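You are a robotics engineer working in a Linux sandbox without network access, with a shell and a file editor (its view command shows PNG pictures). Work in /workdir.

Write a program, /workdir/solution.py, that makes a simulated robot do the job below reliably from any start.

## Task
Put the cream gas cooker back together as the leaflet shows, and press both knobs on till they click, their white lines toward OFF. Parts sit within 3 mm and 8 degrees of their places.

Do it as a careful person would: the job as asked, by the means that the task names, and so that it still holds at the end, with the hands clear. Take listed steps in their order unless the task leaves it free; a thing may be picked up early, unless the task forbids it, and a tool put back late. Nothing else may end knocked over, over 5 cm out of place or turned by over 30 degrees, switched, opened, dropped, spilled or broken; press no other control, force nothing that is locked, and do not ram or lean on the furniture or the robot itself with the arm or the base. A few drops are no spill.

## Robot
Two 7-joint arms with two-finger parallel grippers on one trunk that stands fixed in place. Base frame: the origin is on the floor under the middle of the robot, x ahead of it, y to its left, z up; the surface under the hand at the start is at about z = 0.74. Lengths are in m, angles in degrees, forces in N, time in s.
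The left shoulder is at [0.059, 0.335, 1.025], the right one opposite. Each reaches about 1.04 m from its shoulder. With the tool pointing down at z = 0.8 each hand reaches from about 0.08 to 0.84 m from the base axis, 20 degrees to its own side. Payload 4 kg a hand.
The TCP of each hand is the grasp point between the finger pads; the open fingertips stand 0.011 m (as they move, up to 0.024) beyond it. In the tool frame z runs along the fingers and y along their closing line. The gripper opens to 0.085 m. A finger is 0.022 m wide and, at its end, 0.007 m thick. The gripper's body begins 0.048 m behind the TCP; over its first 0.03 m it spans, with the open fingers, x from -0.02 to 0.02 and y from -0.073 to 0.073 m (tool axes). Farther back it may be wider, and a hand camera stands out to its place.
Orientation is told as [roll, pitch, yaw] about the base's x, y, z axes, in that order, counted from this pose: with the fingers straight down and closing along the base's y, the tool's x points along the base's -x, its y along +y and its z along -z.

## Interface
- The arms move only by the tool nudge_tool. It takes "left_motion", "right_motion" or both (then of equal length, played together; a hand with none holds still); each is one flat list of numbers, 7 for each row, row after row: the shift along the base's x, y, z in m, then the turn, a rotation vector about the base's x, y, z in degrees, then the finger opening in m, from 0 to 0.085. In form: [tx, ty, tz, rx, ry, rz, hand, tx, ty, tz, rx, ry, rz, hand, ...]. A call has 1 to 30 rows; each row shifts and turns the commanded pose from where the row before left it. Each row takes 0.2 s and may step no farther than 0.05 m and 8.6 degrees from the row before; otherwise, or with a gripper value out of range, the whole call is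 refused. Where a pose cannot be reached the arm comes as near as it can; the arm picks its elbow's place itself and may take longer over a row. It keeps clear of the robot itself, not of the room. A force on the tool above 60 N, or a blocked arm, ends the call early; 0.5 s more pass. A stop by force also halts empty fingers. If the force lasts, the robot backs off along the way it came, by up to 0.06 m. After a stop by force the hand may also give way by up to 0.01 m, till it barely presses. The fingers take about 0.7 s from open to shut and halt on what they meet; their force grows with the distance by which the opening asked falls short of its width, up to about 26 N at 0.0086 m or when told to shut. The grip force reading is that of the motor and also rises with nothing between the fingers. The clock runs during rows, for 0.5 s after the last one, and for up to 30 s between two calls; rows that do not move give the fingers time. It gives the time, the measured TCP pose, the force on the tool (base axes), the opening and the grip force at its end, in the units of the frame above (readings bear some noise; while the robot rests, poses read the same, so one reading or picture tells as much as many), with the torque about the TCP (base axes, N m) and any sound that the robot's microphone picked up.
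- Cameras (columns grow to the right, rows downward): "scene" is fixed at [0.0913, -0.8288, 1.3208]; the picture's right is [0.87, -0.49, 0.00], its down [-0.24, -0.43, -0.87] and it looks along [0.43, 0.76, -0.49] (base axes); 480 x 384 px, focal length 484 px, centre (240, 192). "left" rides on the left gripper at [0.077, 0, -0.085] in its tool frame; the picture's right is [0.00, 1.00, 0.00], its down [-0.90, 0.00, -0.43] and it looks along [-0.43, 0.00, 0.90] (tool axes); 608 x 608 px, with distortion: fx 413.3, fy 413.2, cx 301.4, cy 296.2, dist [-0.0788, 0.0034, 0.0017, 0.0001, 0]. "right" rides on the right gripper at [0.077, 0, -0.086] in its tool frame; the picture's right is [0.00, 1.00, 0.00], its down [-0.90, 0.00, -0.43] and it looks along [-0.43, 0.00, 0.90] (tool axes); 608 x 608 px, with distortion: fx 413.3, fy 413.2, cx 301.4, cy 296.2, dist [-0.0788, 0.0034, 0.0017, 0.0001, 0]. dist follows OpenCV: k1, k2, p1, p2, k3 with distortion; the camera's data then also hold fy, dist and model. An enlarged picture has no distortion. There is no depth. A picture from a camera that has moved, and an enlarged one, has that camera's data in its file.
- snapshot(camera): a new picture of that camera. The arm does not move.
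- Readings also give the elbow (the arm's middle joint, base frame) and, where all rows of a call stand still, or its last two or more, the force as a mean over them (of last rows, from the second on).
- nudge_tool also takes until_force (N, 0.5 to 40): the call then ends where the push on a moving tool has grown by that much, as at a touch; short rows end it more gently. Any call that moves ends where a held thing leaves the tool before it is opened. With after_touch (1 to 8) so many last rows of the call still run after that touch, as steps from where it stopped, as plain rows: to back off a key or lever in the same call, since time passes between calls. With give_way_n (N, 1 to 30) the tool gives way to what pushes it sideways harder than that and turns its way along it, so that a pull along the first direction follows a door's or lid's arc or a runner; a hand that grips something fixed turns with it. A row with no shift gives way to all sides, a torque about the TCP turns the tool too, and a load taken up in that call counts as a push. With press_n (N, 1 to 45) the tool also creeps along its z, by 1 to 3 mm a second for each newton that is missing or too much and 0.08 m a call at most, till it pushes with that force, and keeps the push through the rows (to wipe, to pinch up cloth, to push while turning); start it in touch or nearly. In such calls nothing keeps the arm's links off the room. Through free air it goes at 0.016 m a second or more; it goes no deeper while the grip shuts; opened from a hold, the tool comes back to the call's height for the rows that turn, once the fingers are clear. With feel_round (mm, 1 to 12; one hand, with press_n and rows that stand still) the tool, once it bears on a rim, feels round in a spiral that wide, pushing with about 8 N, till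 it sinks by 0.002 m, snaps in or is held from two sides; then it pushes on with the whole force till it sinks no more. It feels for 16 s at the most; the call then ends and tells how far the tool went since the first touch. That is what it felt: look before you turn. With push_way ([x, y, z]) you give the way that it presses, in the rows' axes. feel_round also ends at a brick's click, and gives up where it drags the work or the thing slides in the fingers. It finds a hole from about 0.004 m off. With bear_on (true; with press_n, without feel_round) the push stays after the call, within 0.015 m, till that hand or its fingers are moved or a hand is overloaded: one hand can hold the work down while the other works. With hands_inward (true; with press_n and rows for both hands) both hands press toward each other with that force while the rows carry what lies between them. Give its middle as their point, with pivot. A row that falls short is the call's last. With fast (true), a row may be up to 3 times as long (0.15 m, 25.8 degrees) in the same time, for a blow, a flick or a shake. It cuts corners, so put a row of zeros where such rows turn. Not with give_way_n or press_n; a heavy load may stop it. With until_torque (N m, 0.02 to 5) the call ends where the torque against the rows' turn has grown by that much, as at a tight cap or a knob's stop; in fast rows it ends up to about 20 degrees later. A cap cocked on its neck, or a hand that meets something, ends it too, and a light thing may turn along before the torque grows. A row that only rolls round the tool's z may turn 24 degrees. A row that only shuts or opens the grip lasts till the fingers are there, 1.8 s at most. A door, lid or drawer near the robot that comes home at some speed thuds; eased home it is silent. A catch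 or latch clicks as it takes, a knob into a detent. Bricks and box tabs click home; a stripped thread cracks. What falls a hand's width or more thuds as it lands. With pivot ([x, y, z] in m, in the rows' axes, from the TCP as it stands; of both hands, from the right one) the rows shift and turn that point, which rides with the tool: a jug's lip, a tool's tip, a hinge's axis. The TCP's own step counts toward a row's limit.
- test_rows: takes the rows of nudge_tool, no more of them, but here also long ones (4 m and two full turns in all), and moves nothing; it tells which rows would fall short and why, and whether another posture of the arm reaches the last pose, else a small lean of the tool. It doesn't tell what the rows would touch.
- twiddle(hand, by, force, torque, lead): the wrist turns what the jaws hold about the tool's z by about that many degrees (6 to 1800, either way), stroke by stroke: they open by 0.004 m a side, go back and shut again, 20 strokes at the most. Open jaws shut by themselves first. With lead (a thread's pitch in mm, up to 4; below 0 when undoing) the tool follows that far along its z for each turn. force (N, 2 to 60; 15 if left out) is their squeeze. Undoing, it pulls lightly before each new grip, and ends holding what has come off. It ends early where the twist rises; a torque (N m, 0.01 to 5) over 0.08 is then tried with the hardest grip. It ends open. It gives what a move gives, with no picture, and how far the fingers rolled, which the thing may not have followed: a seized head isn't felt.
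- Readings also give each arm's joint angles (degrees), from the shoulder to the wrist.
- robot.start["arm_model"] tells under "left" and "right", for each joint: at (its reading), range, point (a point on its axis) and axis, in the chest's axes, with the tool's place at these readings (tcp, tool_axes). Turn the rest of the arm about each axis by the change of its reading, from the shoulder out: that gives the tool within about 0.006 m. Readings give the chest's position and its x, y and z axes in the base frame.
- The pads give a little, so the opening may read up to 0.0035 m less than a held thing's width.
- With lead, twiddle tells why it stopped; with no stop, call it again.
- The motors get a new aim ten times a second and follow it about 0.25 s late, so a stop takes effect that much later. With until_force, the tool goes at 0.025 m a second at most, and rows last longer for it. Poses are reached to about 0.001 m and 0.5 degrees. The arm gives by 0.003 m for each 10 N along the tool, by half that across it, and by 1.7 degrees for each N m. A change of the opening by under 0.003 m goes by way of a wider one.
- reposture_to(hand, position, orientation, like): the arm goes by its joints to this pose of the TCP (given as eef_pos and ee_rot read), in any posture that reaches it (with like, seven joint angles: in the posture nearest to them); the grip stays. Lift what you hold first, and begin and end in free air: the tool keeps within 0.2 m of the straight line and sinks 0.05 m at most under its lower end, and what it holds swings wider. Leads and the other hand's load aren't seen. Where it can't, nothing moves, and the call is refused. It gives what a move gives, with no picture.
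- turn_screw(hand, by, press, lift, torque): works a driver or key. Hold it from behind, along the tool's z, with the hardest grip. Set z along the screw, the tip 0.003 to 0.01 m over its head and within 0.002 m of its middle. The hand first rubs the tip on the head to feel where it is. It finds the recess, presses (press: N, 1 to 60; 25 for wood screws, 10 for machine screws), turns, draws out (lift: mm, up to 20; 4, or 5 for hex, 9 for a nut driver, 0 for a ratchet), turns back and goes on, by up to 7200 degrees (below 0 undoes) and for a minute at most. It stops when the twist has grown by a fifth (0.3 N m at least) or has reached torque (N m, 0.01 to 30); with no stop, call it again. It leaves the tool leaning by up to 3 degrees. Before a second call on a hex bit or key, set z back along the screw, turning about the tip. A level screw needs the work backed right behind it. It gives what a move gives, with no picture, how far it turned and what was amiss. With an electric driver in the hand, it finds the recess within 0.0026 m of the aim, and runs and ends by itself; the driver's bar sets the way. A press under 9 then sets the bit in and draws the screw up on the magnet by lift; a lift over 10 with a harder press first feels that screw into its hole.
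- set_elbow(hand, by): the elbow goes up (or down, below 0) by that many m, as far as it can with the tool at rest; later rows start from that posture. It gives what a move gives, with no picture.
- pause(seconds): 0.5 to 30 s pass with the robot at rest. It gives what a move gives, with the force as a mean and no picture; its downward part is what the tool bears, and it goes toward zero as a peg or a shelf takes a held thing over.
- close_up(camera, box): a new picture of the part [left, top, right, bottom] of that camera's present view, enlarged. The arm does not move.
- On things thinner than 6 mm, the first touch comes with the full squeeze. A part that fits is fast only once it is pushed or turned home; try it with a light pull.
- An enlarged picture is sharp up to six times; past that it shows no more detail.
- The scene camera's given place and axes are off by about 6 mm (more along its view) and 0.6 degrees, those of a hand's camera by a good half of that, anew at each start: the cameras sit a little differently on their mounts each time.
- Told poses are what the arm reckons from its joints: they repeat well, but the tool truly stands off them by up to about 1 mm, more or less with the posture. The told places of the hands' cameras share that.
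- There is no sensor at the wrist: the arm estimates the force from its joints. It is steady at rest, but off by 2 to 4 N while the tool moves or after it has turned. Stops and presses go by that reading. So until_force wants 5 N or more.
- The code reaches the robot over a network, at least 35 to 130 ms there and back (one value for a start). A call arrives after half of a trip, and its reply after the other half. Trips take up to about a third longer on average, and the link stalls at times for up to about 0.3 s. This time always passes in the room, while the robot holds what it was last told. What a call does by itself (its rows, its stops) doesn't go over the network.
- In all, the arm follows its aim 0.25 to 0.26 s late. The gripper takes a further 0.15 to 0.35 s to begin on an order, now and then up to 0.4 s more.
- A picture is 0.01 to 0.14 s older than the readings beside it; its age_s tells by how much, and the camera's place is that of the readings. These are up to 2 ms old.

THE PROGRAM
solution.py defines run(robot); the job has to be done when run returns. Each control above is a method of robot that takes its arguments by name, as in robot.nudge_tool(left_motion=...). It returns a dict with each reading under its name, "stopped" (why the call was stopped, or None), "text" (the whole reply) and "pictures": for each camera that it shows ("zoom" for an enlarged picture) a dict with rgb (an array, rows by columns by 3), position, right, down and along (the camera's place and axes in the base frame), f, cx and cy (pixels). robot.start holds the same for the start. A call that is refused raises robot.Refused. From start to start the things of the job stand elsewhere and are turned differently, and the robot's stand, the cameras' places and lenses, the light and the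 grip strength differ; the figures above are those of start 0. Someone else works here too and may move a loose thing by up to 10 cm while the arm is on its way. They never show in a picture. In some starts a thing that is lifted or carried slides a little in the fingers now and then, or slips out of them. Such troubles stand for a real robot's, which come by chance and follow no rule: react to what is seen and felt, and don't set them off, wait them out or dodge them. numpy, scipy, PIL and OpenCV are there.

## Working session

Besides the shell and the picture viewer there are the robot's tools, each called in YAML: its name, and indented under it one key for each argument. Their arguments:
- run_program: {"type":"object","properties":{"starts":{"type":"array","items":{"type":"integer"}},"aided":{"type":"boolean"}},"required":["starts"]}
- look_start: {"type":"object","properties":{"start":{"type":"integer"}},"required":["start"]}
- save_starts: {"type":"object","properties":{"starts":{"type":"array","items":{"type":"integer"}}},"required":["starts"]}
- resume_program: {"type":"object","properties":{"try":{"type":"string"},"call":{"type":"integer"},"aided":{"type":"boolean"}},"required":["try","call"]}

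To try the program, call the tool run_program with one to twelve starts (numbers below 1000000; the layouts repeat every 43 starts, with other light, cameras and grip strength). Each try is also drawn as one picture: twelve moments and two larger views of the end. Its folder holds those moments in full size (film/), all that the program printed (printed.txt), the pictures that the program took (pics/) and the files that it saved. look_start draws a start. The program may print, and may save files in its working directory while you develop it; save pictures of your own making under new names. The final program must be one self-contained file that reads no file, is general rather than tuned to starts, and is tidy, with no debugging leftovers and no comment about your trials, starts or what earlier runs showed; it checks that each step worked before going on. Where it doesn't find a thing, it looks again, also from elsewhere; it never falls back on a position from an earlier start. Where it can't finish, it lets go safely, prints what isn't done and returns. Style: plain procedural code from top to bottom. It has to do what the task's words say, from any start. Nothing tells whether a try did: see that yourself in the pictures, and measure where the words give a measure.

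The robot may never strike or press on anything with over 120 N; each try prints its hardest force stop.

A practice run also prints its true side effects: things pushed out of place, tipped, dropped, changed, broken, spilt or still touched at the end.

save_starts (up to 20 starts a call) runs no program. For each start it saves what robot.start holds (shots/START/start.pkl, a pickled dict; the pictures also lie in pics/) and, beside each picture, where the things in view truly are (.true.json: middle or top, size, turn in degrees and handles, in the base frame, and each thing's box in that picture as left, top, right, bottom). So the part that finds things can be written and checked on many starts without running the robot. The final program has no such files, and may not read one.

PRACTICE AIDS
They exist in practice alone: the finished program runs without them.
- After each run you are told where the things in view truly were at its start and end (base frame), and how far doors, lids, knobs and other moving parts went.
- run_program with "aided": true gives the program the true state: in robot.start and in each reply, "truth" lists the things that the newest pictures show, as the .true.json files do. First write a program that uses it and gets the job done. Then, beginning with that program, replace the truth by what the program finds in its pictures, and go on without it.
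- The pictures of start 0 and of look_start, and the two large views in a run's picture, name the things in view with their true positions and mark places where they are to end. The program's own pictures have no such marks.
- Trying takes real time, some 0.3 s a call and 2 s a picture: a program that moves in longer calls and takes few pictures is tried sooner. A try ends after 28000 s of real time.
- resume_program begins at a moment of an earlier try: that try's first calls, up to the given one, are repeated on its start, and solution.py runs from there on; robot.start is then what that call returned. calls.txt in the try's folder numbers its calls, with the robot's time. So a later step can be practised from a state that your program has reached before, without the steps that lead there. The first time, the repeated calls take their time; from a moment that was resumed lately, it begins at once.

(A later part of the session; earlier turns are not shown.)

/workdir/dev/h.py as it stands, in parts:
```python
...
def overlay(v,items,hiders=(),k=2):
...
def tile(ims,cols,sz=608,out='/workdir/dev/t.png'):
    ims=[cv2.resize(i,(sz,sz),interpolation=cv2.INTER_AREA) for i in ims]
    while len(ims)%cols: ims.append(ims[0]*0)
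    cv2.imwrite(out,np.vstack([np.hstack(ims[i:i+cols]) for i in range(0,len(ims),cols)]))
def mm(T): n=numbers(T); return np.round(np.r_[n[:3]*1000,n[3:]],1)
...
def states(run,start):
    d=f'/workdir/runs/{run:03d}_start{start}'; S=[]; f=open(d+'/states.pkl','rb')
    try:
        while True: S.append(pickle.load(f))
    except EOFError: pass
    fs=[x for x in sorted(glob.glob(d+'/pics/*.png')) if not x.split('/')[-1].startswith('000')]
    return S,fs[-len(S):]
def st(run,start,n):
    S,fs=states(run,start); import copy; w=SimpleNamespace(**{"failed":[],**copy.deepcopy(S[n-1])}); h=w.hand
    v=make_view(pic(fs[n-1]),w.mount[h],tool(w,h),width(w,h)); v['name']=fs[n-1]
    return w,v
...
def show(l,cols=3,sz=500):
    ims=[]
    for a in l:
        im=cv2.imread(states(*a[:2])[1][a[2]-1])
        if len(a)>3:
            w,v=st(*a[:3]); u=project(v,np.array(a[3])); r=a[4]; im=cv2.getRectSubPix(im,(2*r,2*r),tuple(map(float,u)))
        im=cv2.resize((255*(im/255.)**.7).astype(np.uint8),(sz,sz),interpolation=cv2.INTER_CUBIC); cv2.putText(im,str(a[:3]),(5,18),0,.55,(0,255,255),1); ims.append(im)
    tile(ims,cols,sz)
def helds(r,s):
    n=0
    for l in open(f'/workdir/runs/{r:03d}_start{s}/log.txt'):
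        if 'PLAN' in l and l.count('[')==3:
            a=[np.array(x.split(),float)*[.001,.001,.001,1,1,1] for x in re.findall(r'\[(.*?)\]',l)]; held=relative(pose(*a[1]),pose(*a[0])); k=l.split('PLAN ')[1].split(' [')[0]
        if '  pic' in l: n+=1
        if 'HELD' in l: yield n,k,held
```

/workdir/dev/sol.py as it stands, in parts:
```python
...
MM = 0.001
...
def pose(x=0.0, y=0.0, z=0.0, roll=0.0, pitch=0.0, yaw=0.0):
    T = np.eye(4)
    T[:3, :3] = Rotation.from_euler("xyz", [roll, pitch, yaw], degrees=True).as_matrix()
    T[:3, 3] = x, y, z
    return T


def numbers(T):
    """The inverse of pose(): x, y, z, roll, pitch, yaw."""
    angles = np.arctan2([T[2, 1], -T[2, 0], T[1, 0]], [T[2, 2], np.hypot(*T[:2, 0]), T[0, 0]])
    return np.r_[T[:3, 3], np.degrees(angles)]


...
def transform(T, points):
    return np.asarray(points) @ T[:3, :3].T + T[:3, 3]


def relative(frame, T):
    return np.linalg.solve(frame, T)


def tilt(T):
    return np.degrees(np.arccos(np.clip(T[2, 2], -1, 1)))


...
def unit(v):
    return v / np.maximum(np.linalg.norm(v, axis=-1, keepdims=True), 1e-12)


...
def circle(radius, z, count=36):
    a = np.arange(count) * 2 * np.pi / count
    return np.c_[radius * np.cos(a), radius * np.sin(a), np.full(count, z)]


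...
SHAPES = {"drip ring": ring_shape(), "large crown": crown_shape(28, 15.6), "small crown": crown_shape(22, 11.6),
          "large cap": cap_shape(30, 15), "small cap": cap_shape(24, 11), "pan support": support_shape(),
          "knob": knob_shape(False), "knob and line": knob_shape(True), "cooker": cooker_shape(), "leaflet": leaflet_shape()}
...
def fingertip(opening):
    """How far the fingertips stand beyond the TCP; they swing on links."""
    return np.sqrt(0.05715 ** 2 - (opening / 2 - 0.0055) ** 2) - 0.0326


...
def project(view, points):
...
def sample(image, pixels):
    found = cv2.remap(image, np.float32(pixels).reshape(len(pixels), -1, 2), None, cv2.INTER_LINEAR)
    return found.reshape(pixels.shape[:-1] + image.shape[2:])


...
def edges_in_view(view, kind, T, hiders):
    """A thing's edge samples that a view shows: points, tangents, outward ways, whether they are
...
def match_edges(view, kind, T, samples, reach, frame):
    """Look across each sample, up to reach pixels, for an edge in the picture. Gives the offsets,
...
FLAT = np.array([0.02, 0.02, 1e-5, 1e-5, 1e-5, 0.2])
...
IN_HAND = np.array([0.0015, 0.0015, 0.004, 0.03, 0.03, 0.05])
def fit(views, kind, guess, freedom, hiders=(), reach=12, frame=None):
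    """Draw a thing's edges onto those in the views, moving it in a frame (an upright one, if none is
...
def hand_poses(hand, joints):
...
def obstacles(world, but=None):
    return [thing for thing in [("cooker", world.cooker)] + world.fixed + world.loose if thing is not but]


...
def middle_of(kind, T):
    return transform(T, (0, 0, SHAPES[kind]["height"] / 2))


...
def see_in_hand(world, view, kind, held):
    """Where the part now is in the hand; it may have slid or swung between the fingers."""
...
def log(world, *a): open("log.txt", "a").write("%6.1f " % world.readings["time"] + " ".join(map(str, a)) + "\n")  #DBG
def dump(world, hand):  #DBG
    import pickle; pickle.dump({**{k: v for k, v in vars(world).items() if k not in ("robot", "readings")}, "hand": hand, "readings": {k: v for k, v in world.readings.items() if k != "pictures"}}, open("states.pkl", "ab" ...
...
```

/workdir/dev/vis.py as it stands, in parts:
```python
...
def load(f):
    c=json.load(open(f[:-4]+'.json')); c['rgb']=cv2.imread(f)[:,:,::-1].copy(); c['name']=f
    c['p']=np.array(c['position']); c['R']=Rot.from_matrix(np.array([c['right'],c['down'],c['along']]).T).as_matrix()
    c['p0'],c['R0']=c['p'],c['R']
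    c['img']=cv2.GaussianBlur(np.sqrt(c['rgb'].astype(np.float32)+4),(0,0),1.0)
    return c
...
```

```bash
cd /workdir/dev; python3 sm.py 17 17 | uniq
```

```text
== 017_start15 plans 16 pics 63 search 6 
  87.0 !! DROPPED drip ring 0 [524.1 -241.3 879.3 -11.3 -6.6 -5.3]
  95.9   NEW drip ring [528.4 -232.1 740 0 0 0]
 160.1 !! DROPPED drip ring 0 [526.2 241.4 868.6 -4.3 -6.5 -7.5]
 169.2   NEW drip ring [516.1 232.0 740 0 0 0]
 188.5 !! stopped at the end [471.3 195.4 779.0 -10.3 0.1 129.9]
 192.7   GONE drip ring [515.9 232.9 740 0 0 -1.6]
 192.7   NEW drip ring [506.4 256.6 740 0 0 0.1]
 455.6 !! DROPPED knob 0 [630.6 -350 867.4 -0.6 -5.3 -85.8]
 461.2   NEW knob [618.5 -346.6 740 0 0 -76.5]
 516.3 !! DROPPED knob 0 [885.9 419.3 867.3 1.6 -1.0 -35.3]
 526.8   NEW knob [878.1 415.1 740 0 0 -39.9]
== 017_start18 plans 19 pics 77 search 9 
 144.3 !! DROPPED small crown 0 [376.8 339.2 866.8 2.5 -1.1 3.6]
 151.3   NEW small crown [379.4 362.3 740 0 0 2.5]
 360.6 !! DROPPED knob 0 [627.5 -418.0 867.0 5.4 5.1 110.7]
 366.3   NEW knob [628.8 -427.2 740 0 0 114.1]
 430.5 !! DROPPED knob 0 [415.7 337.9 866.8 0.4 1.4 -5.7]
 441.2 !! stray knob [428.8 188.2 764.0 170.4 0.6 -1.1] 170 0.85 -0.6
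 447.4 !! stray knob [428.8 188.1 761.6 178.5 1.2 0] 178 0.72 -0.9
 447.4 PLAN knob [428.8 188.1 761.6 178.5 1.2 0] 10 False
 447.4 PLAN knob [428.8 188.1 761.6 178.5 1.2 0] 5.13 False left [428.7 197.9 768.7 -1.6 -39.4 -87.4] [483.1 311.3 765.6 0 52.0 -150]
 507.9 !! stray knob [492.7 317.2 756.8 -164.3 78.5 -134.2] 101 0.98 -2.0
 514.2 !! stray knob [492.6 316.8 757.1 -101.6 -28.4 -54.5] 100 0.88 -1.4
 514.2 PLAN knob [492.6 316.8 757.1 -101.6 -28.4 -54.5] 4.57 False left [504.3 323.6 770.5 0 -10.2 -150] [499.0 320.5 771.6 0 0 90]
 537.2   HELD knob [0.3 0.3 1.2 -5.0 0.7 0.8] 0.94 0.74
 553.1   NEW knob [500.4 320.1 740 0 0 -89.2]
 557.2   GONE knob [500.4 320.1 740 0 0 -89.2]
 565.1 !! stray knob [500.9 332.5 754.4 -89.2 -5.1 179.0] 89 0.91 -1.6
 571.5 !! stray knob [500.8 332.2 755.1 -89.7 -1.7 178.6] 90 0.88 -0.9
 571.5 PLAN knob [500.8 332.2 755.1 -89.7 -1.7 178.6] 2.12 False left [500.1 303.8 766.3 0 44.7 -91.4] [507.4 313.4 768.4 0 -45.0 140]
 622.0   NEW knob [499.7 320.5 740 0 0 41.1]
== 017_start16 plans 16 pics 68 search 8 
  80.1 !! DROPPED drip ring 0 [367.3 -271.7 869.4 0.9 2.4 16.1]
  85.8   NEW drip ring [369.1 -270.2 740 0 0 0]
 179.2 !! DROPPED small crown 0 [292.6 353.9 866.8 -0.7 0.3 6.4]
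 188.1   NEW small crown [314.9 364.0 740 0 0 -5.3]
 251.2 !! DROPPED large crown 0 [356.1 -386.3 867.1 -1.7 -0.1 -4.5]
 257.4   NEW large crown [366.0 -384.0 740 0 0 -1.4]
 280.7   | heard: thud
 280.7   | stopped (right hand): the held thing left the tool; the commanded pose is now the measured one [531.8 -178.1 901.6 -0.3 -11.1 -78.8]
 280.7   TRAVEL FAILED right [538.3 84.4 893.3 0 -12.0 -40.1] [531.8 -178.1 901.6 -0.3 -11.1 -78.8]
 286.6   NEW large crown [417.1 -349.0 740 0 0 -0.4]
 342.6   HELD small cap [0.7 0.6 -5.2 0.1 0.3 0] 0.92 0.67
 463.6 !! DROPPED knob 0 [536.3 -412.3 867.1 2.5 6.1 99.3]
 469.3   NEW knob [556.1 -417.8 740 0 0 102.8]
 493.2   HELD knob [-0.7 0.8 0.6 0 0 -6.0] 0.93 0.71
 494.9   HELD knob [0.5 0.6 -0.6 -0.2 1.0 -6.2] 0.87 0.73
 500   DOWN [-0.6 0.2 7.9 0 0.3 0] [-1.4, -0.1, 0.1] True []
 502.4   HELD knob [-0.1 0.9 -0.5 -0.1 1.1 -6.1] 0.84 0.71
 538.3 !! DROPPED knob 0 [484.6 400 866.8 -10 4.2 30.4]
 544.6   NEW knob [429.2 367.2 740 0 0 55.8]
== 017_start19 plans 72 pics 85 search 23 
  65.3   GONE large cap [552.0 485.7 740 0 0 0.2]
  85.0   GONE large cap [548.6 479.3 740 0 0 -1.2]
 121.1 !! DROPPED drip ring 0 [429.8 -184.5 870.8 -0.2 4.0 4.9]
 126.7   NEW drip ring [440.2 -195.4 740 0 0 0]
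 186.8 !! DROPPED drip ring 0 [469.9 289.7 864.9 7.1 -2.8 3.8]
 193.4   NEW drip ring [477.6 285.3 740 0 0 0]
 252.2 !! DROPPED small crown 0 [417.4 402.5 866.2 -0.7 1.9 -1.5]
 257.9   NEW small crown [483.0 421.4 740 0 0 3.3]
 280.9   HELD small crown [1.4 0 -3.2 -1.8 0.2 -0.1] 0.65 0.84
 287.5   DOWN [-0.1 0.4 -2.4 -0.3 -0.2 -0.1] [0.8, 3.9, -0.5] False []
 316.4 !! DROPPED large crown 0 [480.8 -330.7 866.8 7.5 0.8 14.6]
 322.3   NEW large crown [496.9 -330.6 740 0 0 2.7]
 379.2 !! DROPPED small cap 0 [617.1 -366.0 867.8 4.6 -5.6 -5.6]
 386.6   NEW small cap [640.3 -364.1 740 0 0 -0.4]
 406.9   HELD small cap [1.9 -1.0 -5.1 -0.3 1.3 0] 0.87 0.71
 413.0   DOWN [-0.1 -0.1 2.1 0.2 0.2 0] [1.1, -1.8, -0.3] True []
 468.2 !! DROPPED pan support 0 [656.2 325.2 866.7 -1.0 -0.5 -13.4]
 473.5   NEW pan support [681.8 347.2 740 0 0 -17.6]
 523.0   HELD pan support [-0.3 0.1 -1.5 0 -4.5 -0.1] 0.94 0.77
 551.6 !! DROPPED knob 0 [464.9 -403.1 867.7 -7.7 2.0 -101.0]
 558.1   NEW knob [461.0 -364.1 740 0 0 -108.3]
 585.5   PRESS [477.5 -32.9 825.2 0 0.3 8.7] [1.1, -0.5, 3.9] ['snap']
 589.0 PLAN knob [691.1 54.0 740 0 0 62.7] 10 True
 589.0 PLAN knob [691.1 54.0 740 0 0 62.7] 10 False
 607.4   NEW knob [692.2 50.9 740 0 0 62.4]
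 607.4 PLAN knob [692.2 50.9 740 0 0 62.4] 10 True
 607.4 PLAN knob [692.2 50.9 740 0 0 62.4] 10 False
 617.3   NEW knob [692.0 51.1 740 0 0 61.7]
 617.3 PLAN knob [692.0 51.1 740 0 0 61.7] 10 True
 617.3 PLAN knob [692.0 51.1 740 0 0 61.7] 10 False
 626.9   NEW knob [692.0 51.1 740 0 0 61.3]
 626.9 PLAN knob [692.0 51.1 740 0 0 61.3] 10 True
 626.9 PLAN knob [692.0 51.1 740 0 0 61.3] 10 False
 637.3   NEW knob [691.9 51.0 740 0 0 61.7]
 637.3 PLAN knob [691.9 51.0 740 0 0 61.7] 10 True
 637.3 PLAN knob [691.9 51.0 740 0 0 61.7] 10 False
 647.3   NEW knob [692.0 51.1 740 0 0 61.4]
 647.3 PLAN knob [692.0 51.1 740 0 0 61.4] 10 True
 647.3 PLAN knob [692.0 51.1 740 0 0 61.4] 10 False
 657.1   NEW knob [692.0 51.1 740 0 0 61.0]
 657.1 PLAN knob [692.0 51.1 740 0 0 61.0] 5.89 True left [692.0 51.1 775.7 0 0 -179.0] [477.2 132.3 833.7 0 0 119.9]
 679.5 !! DROPPED knob 0 [659.4 62.6 866.1 -1.1 -3.0 61.7]
 688.7   NEW knob [787.3 -38.2 740 0 0 -148.9]
 720.5   HELD knob [1.2 -0.2 2.8 -0.2 1.6 -2.6] 0.85 0.71
 728.4   PRESS [480.9 131.7 824.5 0.1 20.7 -18.7] [-0.6, 0.5, 3.1] ['snap']
== 017_start20 plans 20 pics 89 search 12 
  77.6 !! DROPPED drip ring 0 [447.6 -231.6 870.3 -1.1 3.4 1.3]
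  83.1   NEW drip ring [432.3 -224.3 740 0 0 0]
 102.2   | stopped in row 7 (right hand): the held thing left the tool; the commanded pose is now the measured one [487.8 -204.0 869.7 -10.1 -0.2 -70]
 108.4   NEW drip ring [435.4 -222.9 740 0 0 0]
 131.5   HELD drip ring [-0.1 0.4 -6.6 3.5 -1.5 -0.5] 0.86 0.71
 201.4 !! DROPPED small crown 0 [471.2 433.5 867.3 -5.6 -3.5 0.2]
 207.4   NEW small crown [476.8 432.1 740 0 0 0.2]
 264.6 !! DROPPED large crown 0 [448.8 -348.6 867.4 -4.1 12.2 -3.3]
 270.7   NEW large crown [474.5 -350 740 0 0 -0.2]
 326.4 !! DROPPED small cap 0 [609.4 -381.5 866.7 1.4 6.2 1.3]
 331.1   NEW small cap [556.1 -375.1 740 0 0 -0.5]
 387.9   DOWN [0.6 0.4 9.2 0.3 0 0] [0.4, -0.2, -1.8] True []
 390.2   HELD large cap [0.7 -1.2 2.0 -0.7 -1.4 -0.1] 0.51 0.7
 394.8   DOWN [0 -0.1 9.1 -0.2 -0.1 0] [-0.2, 0.8, -0.5] True []
 396.9   HELD large cap [0.5 -1.0 1.9 -0.6 -1.6 0] 0.55 0.7
 401.4   DOWN [0.9 -0.1 9.2 0.3 0 0.2] [-0.2, 1.2, -0.2] True []
 403.5   HELD large cap [0.2 0.4 3.0 -4.7 -1.0 0.2] 0.48 0.68
 410.2   DOWN [0.4 -1.8 3.9 0.1 0.3 0.1] [-2.9, -2.2, 1.1] True []
 412.4   HELD large cap [1.0 0.6 4.1 -4.5 -0.3 -0.1] 0.56 0.68
 416.6   DOWN [0.8 -0.1 11.5 -0.4 -0.1 0.1] [0, -0.5, -0.8] True []
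 418.7   HELD large cap [1.0 -1.2 1.8 -0.1 -1.3 -0.3] 0.57 0.7
 452.8   DOWN [-0.2 0.4 2.4 0 0.3 -0.1] [0.4, 0, -1.8] True []
 476.4 !! DROPPED pan support 0 [642.9 -216.8 864.8 -3.4 3.2 9.8]
 482.0   NEW pan support [663.4 -242.6 740 0 0 22.2]
 532.8 !! DROPPED knob 0 [382.7 -334.5 867.2 6.1 -0.7 159.6]
 547.3 !! stray knob [420.6 -266.6 761.2 179.2 -1.7 1.8] 178 0.95 -1.2
 553.2 !! stray knob [420.4 -266.5 761.9 -179.4 -1.7 7.8] 178 0.92 -0.5
 553.2 PLAN knob [420.4 -266.5 761.9 -179.4 -1.7 7.8] 3.68 False right [428.6 -262.1 769.5 0 -36.2 -151.8] [494.6 -261.0 765.6 0 52.0 150]
 610.2 !! stray knob [500.5 -266.4 755.7 89.3 82.9 59.2] 90 0.96 -0.3
 616.6 !! stray knob [500.6 -266.7 755.3 89.6 10.7 59.6] 90 0.91 -0.7
 616.6 PLAN knob [500.6 -266.7 755.3 89.6 10.7 59.6] 3.14 False right [525.1 -281.0 766.5 0 44.6 -30.3] [503.4 -261.8 768.4 0 -45.0 -50]
 665.3   NEW knob [510.5 -270.1 740 0 0 31.1]
 720 !! DROPPED knob 0 [645.7 427.1 866.7 3.0 -5.5 83.5]
 725.4   NEW knob [646.5 482.4 740 0 0 85.9]
== 017_start17 plans 22 pics 127 search 34 
 123.6 !! DROPPED drip ring 0 [508.9 301.4 875.6 14.3 7.7 -2.3]
 134.0   NEW drip ring [508.8 280.6 740 0 0 0]
 192.8 !! DROPPED small crown 0 [488.2 400.1 867.1 -1.6 0.4 -0.2]
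 199.3   NEW small crown [478.8 408.6 740 0 0 -4.1]
 257.8 !! DROPPED large crown 0 [561.6 -403.3 866.6 -0.1 6.6 -3.5]
 263.4   NEW large crown [546.4 -411.6 740 0 0 0.3]
 352.3 !! DROPPED large cap 0 [602.1 440.1 867.3 -0.3 5.1 5.1]
 358.5   NEW large cap [712.2 456.6 740 0 0 0.2]
 379.0   HELD large cap [2.2 0 -4.7 -0.4 0.8 0] 0.74 0.76
 384.9   DOWN [0.8 -0.7 2.5 0 0.3 0.1] [-3.2, 0.9, 3.3] False []
 387.0   HELD large cap [1.4 0.4 -4.3 -0.3 1.5 0] 0.66 0.76
 388.1   | stopped in row 1 (left hand): the held thing left the tool; the commanded pose is now the measured one [686.1 77.3 899.5 -0.1 -22.7 50]
 388.1   DOWN [-1.2 -0.5 54.5 -0.4 0.6 0.3] [-0.7, 0.6, 0.2] True []
 399.6 !! stray large cap [452.1 56.0 796.4 -1.2 0.2 1.8] 1 0.25 56.1
 408.3 !! stray large cap [431.9 67.5 797.1 -1.2 7.4 -0.3] 8 0.34 55.3
 419.9 !! stray large cap [692.7 97.2 808.7 -3.3 5.4 -2.0] 6 0.4 -6.1
 435.6 !! stray large cap [377.2 -287.1 755.3 163.3 88.6 107.7] 91 0.38 -15.0
 444.7 !! stray large cap [695.5 95.1 839.5 -176.1 -4.8 -1.4] 174 0.61 0.2
 452.3 !! stray large cap [696.5 96.1 816.9 0.2 0.3 0.1] 0 0.85 -4.2
 475.1 !! stray large cap [704.6 71.1 842.4 1.0 83.5 -43.9] 84 0.26 0.3
 498.8 !! stray large cap [923.6 159.0 803.3 -168.1 87.3 -75.6] 93 0.34 -22.0
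 506.6 !! stray large cap [400.3 240.2 843.1 1.4 89.7 -131.0] 90 0.33 73.1
 516.1 !! stray large cap [736.8 315.8 796.8 4.9 87.0 77.3] 87 0.39 -2.2
 541.0 !! stray large cap [336.0 -492.3 751.9 -21.8 89.2 170.9] 89 0.38 -18.0
 553.9 !! stray large cap [417.4 -427.1 749.0 1.5 68.5 -0.4] 69 0.32 -16.3
 571.9 !! stray large cap [452.9 55.8 797.3 -1.0 -0.5 7.5] 1 0.22 57.0
 580.7 !! stray large cap [432.1 67.4 798.0 -1.7 7.7 -4.0] 8 0.35 56.1
 596.0 !! stray large cap [698.7 -77.9 838.2 3.1 79.1 108.4] 79 0.38 -5.0
 603.2 !! stray large cap [454.9 -65.4 835.3 8.9 -3.3 -1.2] 9 0.27 75.0
 613.0 !! stray large cap [696.2 94.0 840.5 -171.8 1.7 -0.8] 172 0.6 0.2
 620.6 !! stray large cap [696.7 96.1 837.4 179.6 0.6 -3.0] 179 0.79 0.9
 620.6 PLAN large cap [696.7 96.1 837.4 179.6 0.6 -3.0] 6.77 False left [697.9 105.4 845.2 -1.0 -58.4 -96.4] [519.1 330 779.4 0 32.0 140]
 637.0 !! refused it found no way there; nothing moved
 643.9   | stopped in row 29 (left hand): the arm was blocked (upper arm on something outside); the commanded pose is now the measured one
 643.9   TRAVEL FAILED left [519.1 330 906.2 0 32.0 140] [520 324.9 905.7 0.6 31.2 140.7]
 651.8   | stopped in row 22 (left hand): the arm was blocked (upper arm on something outside); the commanded pose is now the measured one
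 651.8   DOWN [5.3 -1.3 32.1 -1.8 0.7 -1.5] [-2.3, -1.8, -1.7] True []
 664.9 !! stray large cap [521.7 328.3 750.9 -167.2 84.0 151.2] 96 0.49 -20.3
 672.5 !! stray large cap [526.6 320.9 759.4 -167.7 84.2 151.9] 96 0.52 -11.8
 679.0 !! stray large cap [526.0 320 771.3 171.2 83.1 130.4] 97 0.75 -0.1
 679.0 PLAN large cap [526.0 320 771.3 171.2 83.1 130.4] 4.49 False left [533.0 313.9 781.3 0 -6.8 139.2] [531.3 319.8 781.0 0 0 90]
 715.5   NEW large cap [544.7 277.3 740 0 0 0]
 736.5   HELD large cap [0.4 0 -5.9 0.1 0.7 0.1] 0.79 0.75
 766.3 !! DROPPED pan support 0 [757.7 287.6 866.9 3.7 0.4 -12.5]
 773.6   NEW pan support [707.0 263.7 740 0 0 11.6]
 854.5 !! DROPPED knob 0 [649.0 -400.5 867.4 4.7 -0.5 157.4]
 860.3   NEW knob [654.7 -404.8 740 0 0 154.5]
 925.4 !! DROPPED knob 0 [842.2 440 867.4 1.9 -5.4 34.3]
 937.2   NEW knob [807.9 479.3 740 0 0 49.4]
 945.2 !! stopped on the way down [804.9 469.9 848.8 0 -31.7 69.5]
 945.2 PLAN knob [808.0 479.3 740 0 0 48.8] 6.7 True left [805.0 471.6 769.8 0 -32.0 68.8] [569.7 79.8 827.8 0 -32.0 19.8]
 949.8 !! stopped on the way down [805.2 469.8 871.6 0.1 -31.7 68.8]
 949.8 PLAN knob [807.9 479.4 740 0 0 48.9] 7.8 True left [805.8 474.0 778.1 0 -22.0 68.9] [572.0 80.7 836.1 0 -22.0 19.8]
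```

```bash
cd /workdir/dev; cat >> h.py <<'E'
def at(r,s,t):
    return 1+int(np.argmin([abs(S['readings']['time']-t) for S in states(r,s)[0]]))
E
cat > t8.py <<'E'
from h import *
L=[]
for s,t,p in ((19,386.6,(.6403,-.3641)),(20,331.1,(.5561,-.3751)),(20,207.4,(.4768,.4321)),(20,270.7,(.4745,-.35)),(19,257.9,(.483,.4214)),(17,715.5,(.5447,.2773))):
    n=at(17,s,t); L.append([(17,s,n+i,(*p,.75),r) for i,r in ((0,50),(1,85),(2,110))])
show([l[i] for i in range(3) for l in L],6,260)
E
python3 t8.py
```

```text
(no output)
```

View /workdir/dev/t.png

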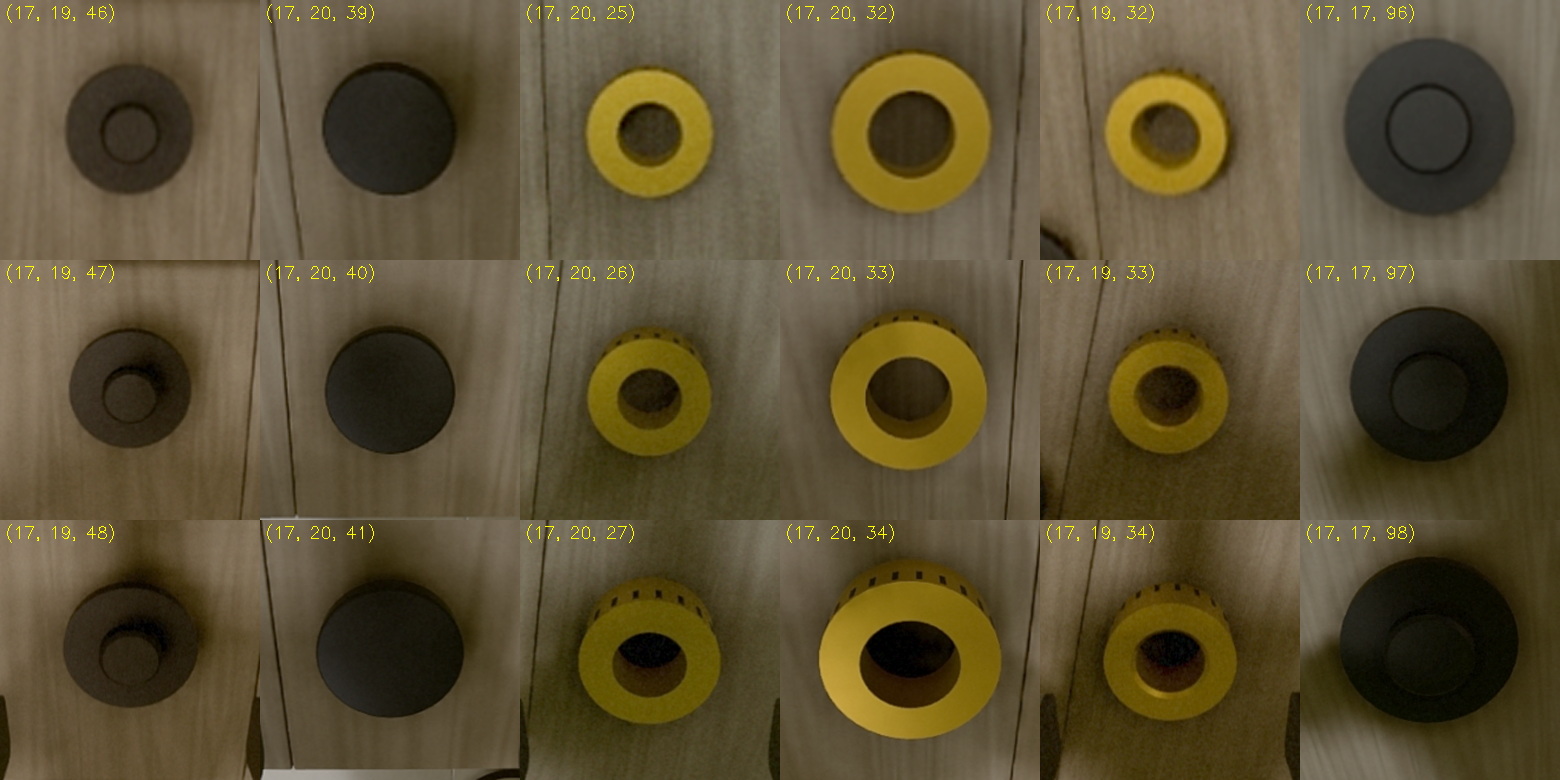

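```bash
cd /workdir/dev; cat > t8.py <<'E'
from h import *
n=len(states(17,20)[0])
show([(17,20,at(17,20,390.2)),(17,20,at(17,20,456)),(17,20,n),(17,17,at(17,17,452)),(17,19,at(17,19,657)),(17,17,at(17,17,945))],3,480)
E
python3 t8.py; grep -v "  pic\|loc " ../runs/017_start17/log.txt | awk '($1>625 && $1<652) || ($1>937&&$1<962)' | cut -c1-170
```

```text
 626.7   at left [697.9 105.4 915.2 -1.0 -58.4 -96.4] J [ -3  66  -1  46 -55  86 -66] [ 0  0 -1  0  1  0  0]
 635.6   GRIP large cap [0.6 -0.1 0.3 -0.1 -0.3 0.2] 0.0593 31.4 [-1.2, -0.8, -1.0]
 637.0 !! refused it found no way there; nothing moved
 643.9   | stopped in row 29 (left hand): the arm was blocked (upper arm on something outside); the commanded pose is now the measured one
 643.9   at left [519.1 330.0 906.2 0.0 32.0 140.0] J [-36  24 -25 119 -37  24  86] [-18   2 -25   0  18  -7 -18]
 643.9   TRAVEL FAILED left [519.1 330.0 906.2 0.0 32.0 140.0] [520.0 324.9 905.7 0.6 31.2 140.7]
 645.9   at left [519.1 330.0 906.2 0.0 32.0 140.0] J [-16  21   1 120 -56  33 105] [0 0 1 0 0 0 0]
 645.9   HELD large cap [0.1 -0.8 -2.5 -0.0 0.2 -0.7] 0.87 0.86
 651.8   | stopped in row 22 (left hand): the arm was blocked (upper arm on something outside); the commanded pose is now the measured one
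 651.8   DOWN [5.3 -1.3 32.1 -1.8 0.7 -1.5] [-2.3, -1.8, -1.7] True []
 937.2   at left [767.6 365.4 1038.0 0.0 -18.0 45.0] J [  2  51  -1  30  14  86 132] [ 0  0 -1  1  0  0  0]
 937.2   NEW knob [807.9 479.3 740.0 0.0 -0.0 49.4]
 937.2 PLAN knob [807.9 479.3 740.0 0.0 -0.0 49.4] 3.65 True left [805.0 471.6 769.8 0.0 -32.0 69.4] [569.7 79.8 827.8 0.0 -32.0 19.8]
 942.3   at left [805.0 471.6 892.0 0.0 -32.0 69.4] J [  1  63   1  36  30  71 101] [ 0  0  1  0 -1  0  0]
 945.2 !! stopped on the way down [804.9 469.9 848.8 -0.0 -31.7 69.5]
 945.2 PLAN knob [808.0 479.3 740.0 0.0 -0.0 48.8] 6.7 True left [805.0 471.6 769.8 0.0 -32.0 68.8] [569.7 79.8 827.8 0.0 -32.0 19.8]
 948.0   at left [805.0 471.6 892.0 0.0 -32.0 68.8] J [  1  63   0  36  30  70 102] [0 0 0 0 0 0 0]
 949.8 !! stopped on the way down [805.2 469.8 871.6 0.1 -31.7 68.8]
 949.8 PLAN knob [807.9 479.4 740.0 0.0 -0.0 48.9] 7.8 True left [805.8 474.0 778.1 0.0 -22.0 68.9] [572.0 80.7 836.1 0.0 -22.0 19.8]
 953.0   at left [805.8 474.0 892.0 0.0 -22.0 68.9] J [ -2  68   0  22  20  81 112] [0 0 0 1 0 0 0]
```

View /workdir/dev/t.png

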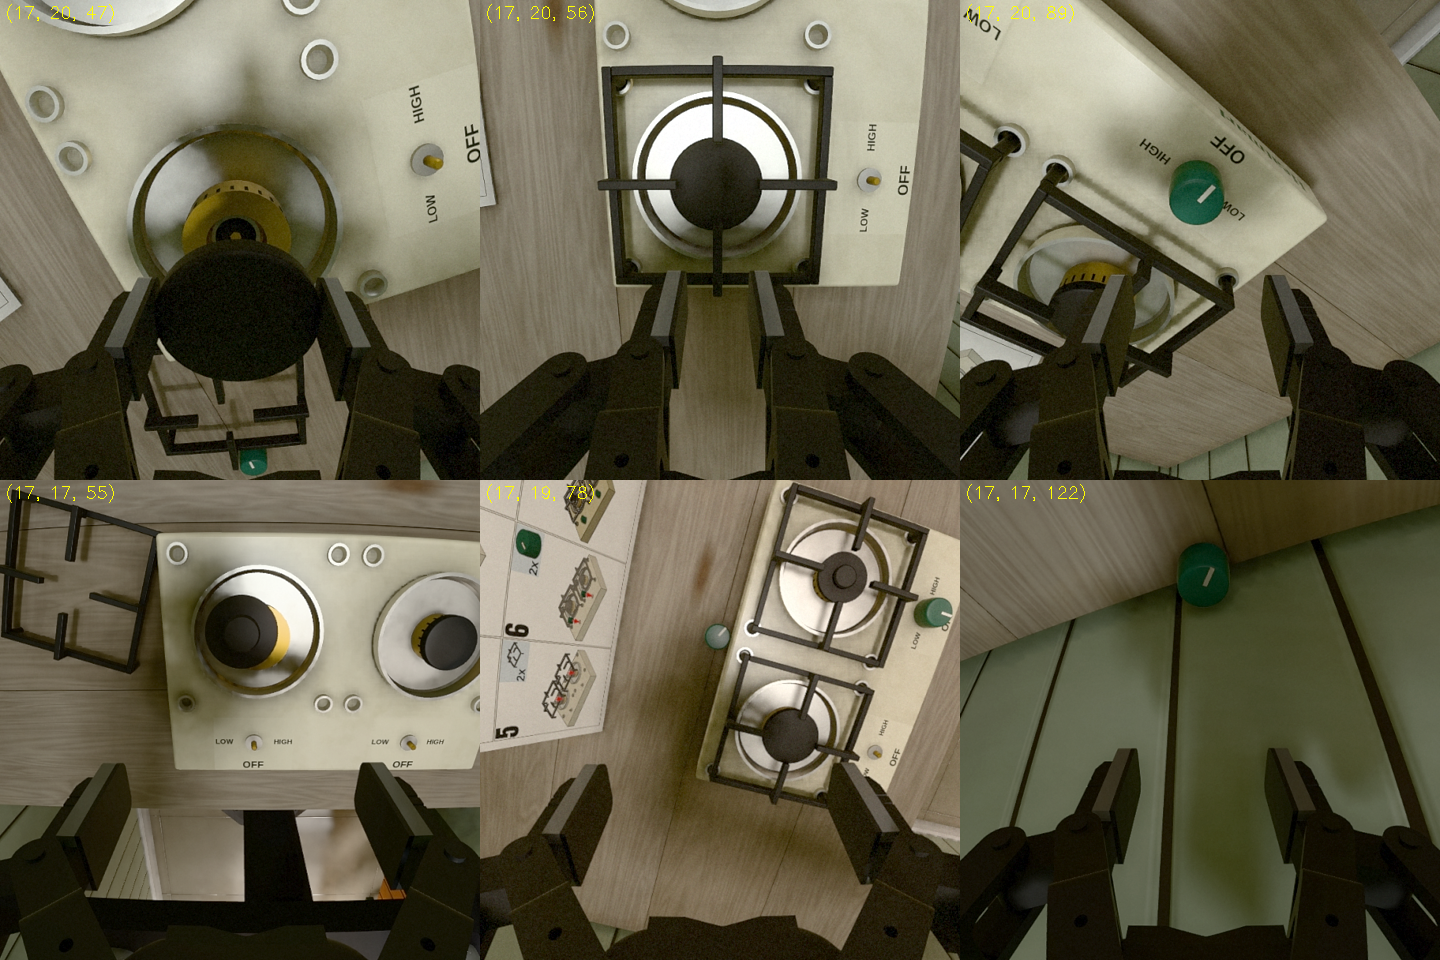

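```bash
cd /workdir/dev; grep -v "  pic\|loc \|  at " ../runs/017_start20/log.txt | awk '($1>358 && $1<457) || /CAL/' | cut -c1-140; cat > t8.py <<'E'
from h import *
ims=[]
for n,k,held in helds(17,20):
    if k=='large cap':
        w,v=st(17,20,n); T=see_in_hand(w,v,k,held)
        im=overlay(v,[(k,v['hand']@T)],k=3); u=(project(v,middle_of(k,v['hand']@held))*3).astype(int); ims.append(im[u[1]-400:u[1]+360,u[0]-380:u[0]+380])
tile([ims[0],ims[1],ims[-1]],3,500)
def drift(q,dz):
    q=np.array(q,float)
    for _ in range(10):
        P=hand_poses('left',np.vstack([q,q+np.eye(7)*.01])); J=np.c_[P[1:,:3,3]-P[0,:3,3],Rotation.from_matrix(P[1:,:3,:3]@P[0,:3,:3].T).as_rotvec()].T/.01
        q+=np.linalg.pinv(J)@[0,0,dz/10,0,0,0]
    return q,.329-.42*np.sin(np.radians(q[0]))*np.sin(np.radians(q[1]))
print(drift([-16,21,1,120,-56,33,105],-.095))
E
python3 t8.py | tail -1; grep -n "" ../runs/017_start17/calls.txt | awk -F'[ :]+' '1' | grep -m3 -A1 "64[56]\.\|651\." | cut -c1-200
```

```text
  22.4 CAL left [ 0.3 -0.1  5.1] [-0.02 -0.09  0.08] [ 0.5909  0.0501 -0.1003] 0.16
  41.9 CAL right [ 0.2 -1.   3.3] [ 0.04 -0.45  0.02] [ 0.5908  0.0493 -0.0256] 0.22
 361.1   HOB [0.4 -0.8 -0.1 0.1 0.1 0.0] 0.89 0.35
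 361.1   SEATED? small cap [0.6 0.8 -0.3 0.0 0.0 -0.6] 0.99 1.0
 361.1 PLAN large cap [574.1 441.7 740.0 -0.0 0.0 -0.7] 0.18 True left [574.1 441.7 763.5 0.0 0.0 99.3] [590.9 132.7 837.5 0.0 -0.0 69.9]
 379.2   GRIP large cap [-0.1 -0.6 0.2 -0.4 0.2 0.4] 0.0592 29.8 [1.6, 1.3, 0.8]
 383.5   HELD large cap [0.6 -0.6 2.0 -0.8 -1.7 -0.1] 0.6 0.68
 383.5   HOB [-0.2 0.7 -0.1 -0.1 0.0 -0.0] 0.91 0.29
 387.9   DOWN [0.6 0.4 9.2 0.3 -0.0 -0.0] [0.4, -0.2, -1.8] True []
 390.2   HELD large cap [0.7 -1.2 2.0 -0.7 -1.4 -0.1] 0.51 0.7
 390.2   HOB [0.2 0.5 -0.2 -0.2 0.0 -0.0] 0.94 0.29
 394.8   DOWN [0.0 -0.1 9.1 -0.2 -0.1 -0.0] [-0.2, 0.8, -0.5] True []
 396.9   HELD large cap [0.5 -1.0 1.9 -0.6 -1.6 -0.0] 0.55 0.7
 396.9   HOB [-0.2 0.7 -0.3 -0.1 0.0 -0.0] 0.9 0.29
 401.4   DOWN [0.9 -0.1 9.2 0.3 -0.0 0.2] [-0.2, 1.2, -0.2] True []
 403.5   HELD large cap [0.2 0.4 3.0 -4.7 -1.0 0.2] 0.48 0.68
 403.5   HOB [0.2 0.5 -0.2 -0.1 0.1 -0.0] 0.92 0.29
 410.2   DOWN [0.4 -1.8 3.9 0.1 0.3 0.1] [-2.9, -2.2, 1.1] True []
 412.4   HELD large cap [1.0 0.6 4.1 -4.5 -0.3 -0.1] 0.56 0.68
 412.4   HOB [-0.0 0.8 -0.1 -0.1 0.1 0.0] 0.9 0.3
 416.6   DOWN [0.8 -0.1 11.5 -0.4 -0.1 0.1] [0.0, -0.5, -0.8] True []
 418.7   HELD large cap [1.0 -1.2 1.8 -0.1 -1.3 -0.3] 0.57 0.7
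 418.7   HOB [-0.1 0.6 -0.3 -0.2 0.1 -0.0] 0.91 0.29
 424.9   DOWN [-0.2 0.1 1.6 0.1 -0.4 0.1] [-0.6, 0.6, -1.2] True []
 428.1   HOB [0.0 0.7 -0.3 -0.1 0.0 -0.0] 0.92 0.35
 428.1   SEATED? large cap [0.9 1.3 -0.4 -0.0 0.0 1.9] 0.91 1.0
 428.1 PLAN pan support [662.2 302.0 740.0 0.0 -0.0 -13.2] 0.95 True left [670.9 339.1 804.2 -0.0 12.0 76.8] [591.0 170.8 859.2 0.0 12.0 89.
 441.4   GRIP pan support [0.3 -0.2 0.2 0.1 -0.1 -0.0] 0.0061 29.2 [-0.9, -0.7, -0.8]
 445.9   HELD pan support [0.0 -0.7 -0.4 0.0 0.1 -0.1] 0.98 0.79
 445.9   HOB [-0.1 0.3 -0.2 -0.1 0.1 -0.0] 0.94 0.25
 452.8   DOWN [-0.2 0.4 2.4 0.0 0.3 -0.1] [0.4, 0.0, -1.8] True []
 456.1   HOB [-0.1 0.7 -0.1 -0.0 0.0 -0.0] 0.88 0.24
 456.1   SEATED? pan support [-0.1 -0.5 -0.2 -0.0 -0.0 -0.1] 0.84 0.84
 456.1 PLAN pan support [654.3 -228.4 740.0 0.0 -0.0 3.4] 0.91 True right [656.5 -266.5 804.2 0.0 12.0 -86.6] [590.7 -71.4 859.2 0.0 12.0 -9
(array([-24.75,  34.57, -10.73, 125.16, -83.24,  20.19, 137.71]), np.float64(0.42876354943345274))
294:294 645.9 s reposture_to
295:295 646.0 s snapshot
296:296 651.8 s nudge_tool
297:297 653.2 s nudge_tool
```

View /workdir/dev/t.png

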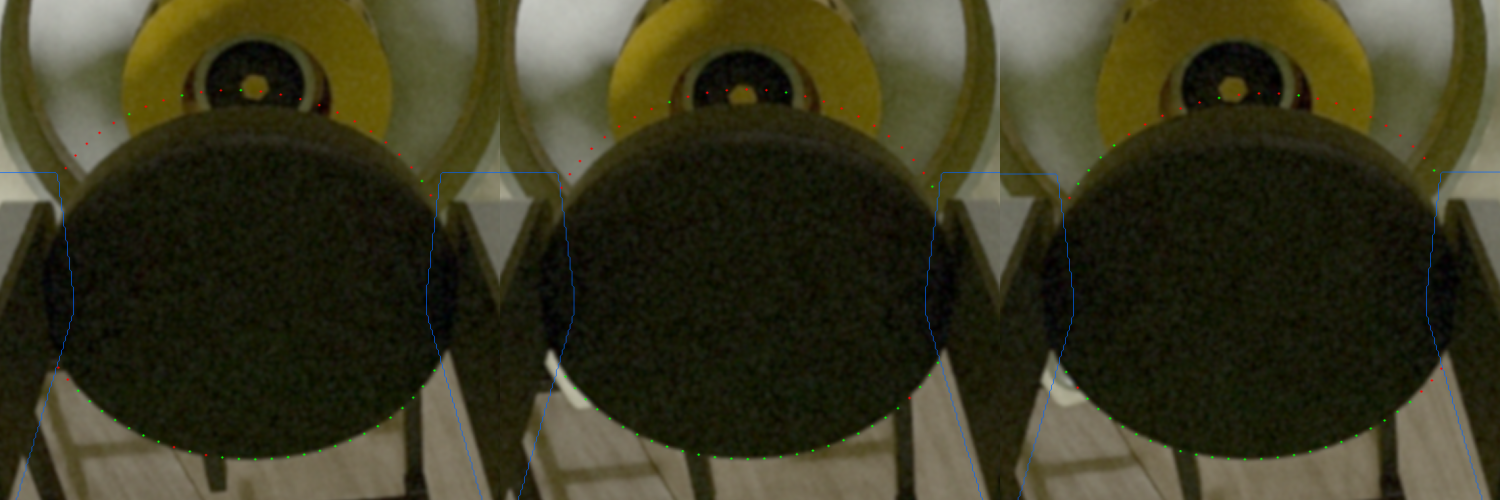

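```bash
cd /workdir/dev; cat > t8.py <<'E'
from h import *
n,k,held=[x for x in helds(17,20) if x[1]=='large cap'][0]
w,view=st(17,20,n); kind=k
grip = pose(*transform(view["hand"], (0, 0, 0.008 - fingertip(SHAPES[kind]["width"]))), yaw=numbers(view["hand"])[5])
ims=[]
for fr in (IN_HAND,IN_HAND*(3,1,1,1,4,1)):
  for swing in [(0, 0), (0, -8), (0, 8),(0,18)]:
    for drop in (0, 0.005):
        T,m,s=fit([view],kind,grip @ pose(0, 0, -drop, *swing) @ relative(grip, view["hand"] @ held),fr,(),16,grip)
        print(swing,drop,mm(relative(grip, T @ np.linalg.inv(view["hand"] @ held) @ grip)),round(m,2))
T=view['hand']@held
s=edges_in_view(view,kind,T,()); o,va,_=match_edges(view,kind,T,s,16,T); u=project(view,transform(T,s[0]))
print(np.c_[u,o,va][np.argsort(u[:,0])][u[np.argsort(u[:,0])][:,1]<360].T.round(0))
u0=u[u[:,1].argmin()].astype(int); print(view['rgb'][u0[1]+5:u0[1]+45:2,u0[0]+50].T.round())
E
python3 t8.py
```

```text
(0, 0) 0 [ 1.4 -0.   1.8 -0.3 -0.9  0. ] 0.51
(0, 0) 0.005 [-0.3 -0.5 -6.7 -0.3 -0.1 -0. ] 0.14
(0, -8) 0 [-0.6 -0.2  1.  -0.  -7.1 -0. ] 0.46
(0, -8) 0.005 [-0.4  0.  -4.   0.1 -8.   0. ] 0.16
(0, 8) 0 [-0.1  0.1  1.4 -0.1  7.8  0. ] 0.12
(0, 8) 0.005 [-0.2  0.1 -5.5  0.1  7.8 -0. ] 0.09
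(0, 18) 0 [ 0.5  0.4  0.  -0.3 18.7  0.1] 0.22
(0, 18) 0.005 [ 0.2  0.5 -4.4 -0.  17.7  0.1] 0.17
(0, 0) 0 [ 4.5  0.  -0.1 -0.5  0.6 -0. ] 0.76
(0, 0) 0.005 [-0.6 -0.6 -6.3 -0.3  0.4 -0. ] 0.12
(0, -8) 0 [-0.7 -0.2  2.2 -0.1 -4.  -0. ] 0.52
(0, -8) 0.005 [ 0.3 -0.2  1.5 -0.2 -3.5 -0. ] 0.52
(0, 8) 0 [ 3.5  0.5  0.2  0.4  6.3 -0.1] 0.31
(0, 8) 0.005 [-1.4  0.3 -5.3  0.2  6.6 -0. ] 0.17
(0, 18) 0 [ 0.7  0.2 -0.2 -0.2 18.6  0.1] 0.24
(0, 18) 0.005 [ 2.3 -0.1 -5.8  0.  21.1 -0. ] 0.17
[[207. 211. 216. 222. 229. 236. 244. 252. 261. 271. 281. 291. 301. 311. 321. 330. 340. 349. 357. 365. 373. 379. 385. 390. 395.]
 [337. 330. 323. 317. 311. 306. 301. 297. 294. 291. 289. 288. 287. 288. 289. 291. 294. 297. 301. 306. 311. 317. 323. 330. 337.]
 [-10. -10. -11. -12. -13.  -2. -14. -15. -15.   6.   6.  15. -12.  -9.  11.  12.   2. -14. -14.   6. -13. -12. -11. -10.  -9.]
 [  1.   1.   1.   1.   1.   1.   1.   1.   1.   1.   1.   1.   1.   1.   1.   1.   1.   1.   1.   1.   1.   1.   1.   1.   1.]]
[[54. 55. 55. 54. 55. 54. 54. 53. 53. 54. 42. 21. 15. 14. 14. 13. 13. 11. 10.  7.]
 [44. 44. 43. 43. 43. 42. 43. 43. 43. 44. 35. 17. 13. 12. 12. 11. 12.  9.  8.  5.]
 [ 2.  2.  1.  1.  1.  0.  0.  1.  1.  2.  3.  0.  1.  2.  2.  3.  4.  3.  3.  2.]]
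```

```bash
cd /workdir/dev; cat > t10.py <<'E'
from h import *
sol.log=lambda *a:0
# collect (view, kind, pose as if upright, truly flipped) for caps and crowns
D=[]
FL={(17,19,'small cap'):(380,1e9),(17,19,'small crown'):(253,1e9),(17,17,'large cap'):(353,1e9)}
for r,ss in ((13,(1,5,6)),(15,(2,3,4,7)),(16,(4,8,9,10,11,13,14)),(17,(15,16,17,18,19,20))):
  for s in ss:
    for n in range(8,len(states(r,s)[0])):
        L=[t for t in states(r,s)[0][n]['loose'] if ('cap' in t[0] or 'crown' in t[0]) and tilt(t[1])<1]
        if not L: continue
        w,v=st(r,s,n)
        for k,T in L:
            if sample(v['free'],project(v,T[None,:3,3]))[0]<1 or unit(v["pose"][:3, 3] - T[:3, 3])[2]<.7: continue
            a,b=FL.get((r,s,k),(0,0)); fl=a<w.readings['time']<b; F=pose(z=SHAPES[k]['height'],roll=180)
            hiders = [t for t in obstacles(w) if np.linalg.norm(t[1][:3, 3] - T[:3, 3]) > 0.015]
            A=fit([v],k,T,FLAT,hiders);B=fit([v],k,T@F,FLAT,hiders)
            if A[2]>.75 and max(A[1],B[1])>.6: D.append(((r,s,n),k,A,B,fl))
pickle.dump(D,open('D.pkl','wb')); print(len(D),sum(d[4] for d in D))
w,v=st(17,20,34); T=[d[2][0] for d in D if d[0]==(17,20,34) and d[1]=='large crown'][0]
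eye=relative(T,v['pose'])[:3,3]; c=circle(1,0,180); m=c[:,:2]@unit(eye[:2])>.6
print([(z,round(float(sample(v['rgb'],project(v,transform(T,circle(28,z,180)[m]*MM)))[:,0].std()),1)) for z in range(1,20)])
for d in D:
    if d[4]: print(d[0],d[1],round(d[2][1],2),round(d[3][1],2))
E
python3 t10.py
```

```text
281 8Traceback (most recent call last):
  File "/workdir/dev/t10.py", line 19, in <module>
    w,v=st(17,20,34); T=[d[2][0] for d in D if d[0]==(17,20,34) and d[1]=='large crown'][0]
                        ~~~~~~~~~~~~~~~~~~~~~~~~~~~~~~~~~~~~~~~~~~~~~~~~~~~~~~~~~~~~~~~~^^^
IndexError: list index out of range
```

```bash
cd /workdir/dev; sed -i "s/L=\[t for t in states(r,s)\[0\]\[n\]\['loose'\] if/L=[t for t in dict(states(r,s)[0][n-1]['loose']+states(r,s)[0][n]['loose']).items() if/" t10.py; python3 t10.py
```

```text
373 12
[(1, 4.1), (2, 3.7), (3, 3.6), (4, 3.7), (5, 3.7), (6, 3.7), (7, 3.7), (8, 3.8), (9, 4.0), (10, 4.8), (11, 6.9), (12, 10.3), (13, 12.9), (14, 13.8), (15, 14.0), (16, 13.8), (17, 12.3), (18, 8.8), (19, 5.4)]
(17, 17, 40) large cap 0.89 0.99
(17, 17, 41) large cap 0.46 0.91
(17, 17, 42) large cap 0.47 0.93
(17, 17, 96) large cap 0.93 0.97
(17, 17, 97) large cap 0.46 1.0
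(17, 17, 98) large cap 0.38 0.95
(17, 19, 32) small crown 0.68 0.76
(17, 19, 33) small crown 0.65 0.72
(17, 19, 34) small crown 0.61 0.82
(17, 19, 46) small cap 1.0 1.0
(17, 19, 47) small cap 0.55 1.0
(17, 19, 48) small cap 0.46 0.92
```

```bash
cd /workdir/dev; cat > t11.py <<'E'
from h import *
D=pickle.load(open('D.pkl','rb'))
def shade(view,T,rings,count=120):
    return np.log(6+sample(view['rgb'],project(view,transform(T,np.stack([circle(r,z,count) for r,z in rings])*MM)))[...,:2].mean(-1))
def ports(view,k,T):
    r=SHAPES[k]['radius']/MM; eye=unit(relative(T,view['pose'])[:3,3]-circle(r,10,120)*MM); f=(circle(1,0,120)*eye).sum(1)
    m=f>max(.18,f.max()*.6)
    if m.sum()<15: return None
    a=shade(view,T,[(r,15),(r,5)]); d=abs(a-(np.roll(a,2,1)+np.roll(a,-2,1))/2)[:,m].mean(1)
    return [f.max(),*d,d[0]-d[1]]
def spig(view,k,T):
    r={'large cap':15,'small cap':11}[k]
    a=shade(view,T,[(x,0) for x in np.arange(r-7,r+3.1,1)]).reshape(-1,12,10).mean(2)
    d=abs(a[2:-2]-(a[:-4]+a[4:])/2).mean(1)
    return [d[0],d[3:].max(),d[3:].max()/d[0]]
import collections
O=collections.defaultdict(list)
for a,k,A,B,fl in D:
    w,v=st(*a); e=ports(v,k,A[0]) if 'crown' in k else spig(v,k,B[0])
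    if e is not None: O[k[6:],fl].append(e+[B[1]-A[1]])
np.set_printoptions(precision=3)
for k in O: print(k,len(O[k])); print(np.array(O[k]) if k[1] else np.percentile(O[k],[0,2,50,98,100],axis=0))
E
python3 t11.py
```

```text
('crown', False) 153
[[ 0.199  0.049  0.005  0.015 -0.395]
 [ 0.206  0.085  0.006  0.053 -0.389]
 [ 0.349  0.334  0.017  0.319 -0.176]
 [ 0.669  0.627  0.042  0.61   0.022]
 [ 0.693  0.691  0.056  0.674  0.036]]
('cap', False) 183
[[ 0.003  0.006  0.591 -0.671]
 [ 0.006  0.007  0.633 -0.615]
 [ 0.02   0.022  1.031 -0.316]
 [ 0.056  0.055  2.181  0.   ]
 [ 0.074  0.06   2.459  0.003]]
('cap', True) 9
[[ 0.012  0.103  8.714  0.092]
 [ 0.022  0.157  7.037  0.447]
 [ 0.03   0.142  4.689  0.461]
 [ 0.014  0.419 29.469  0.042]
 [ 0.015  0.181 11.948  0.539]
 [ 0.024  0.16   6.696  0.566]
 [ 0.02   0.262 13.421  0.   ]
 [ 0.017  0.277 16.247  0.447]
 [ 0.016  0.2   12.729  0.461]]
('crown', True) 3
[[ 0.22   0.017  0.09  -0.074  0.084]
 [ 0.236  0.024  0.225 -0.201  0.068]
 [ 0.343  0.032  0.409 -0.377  0.211]]
```

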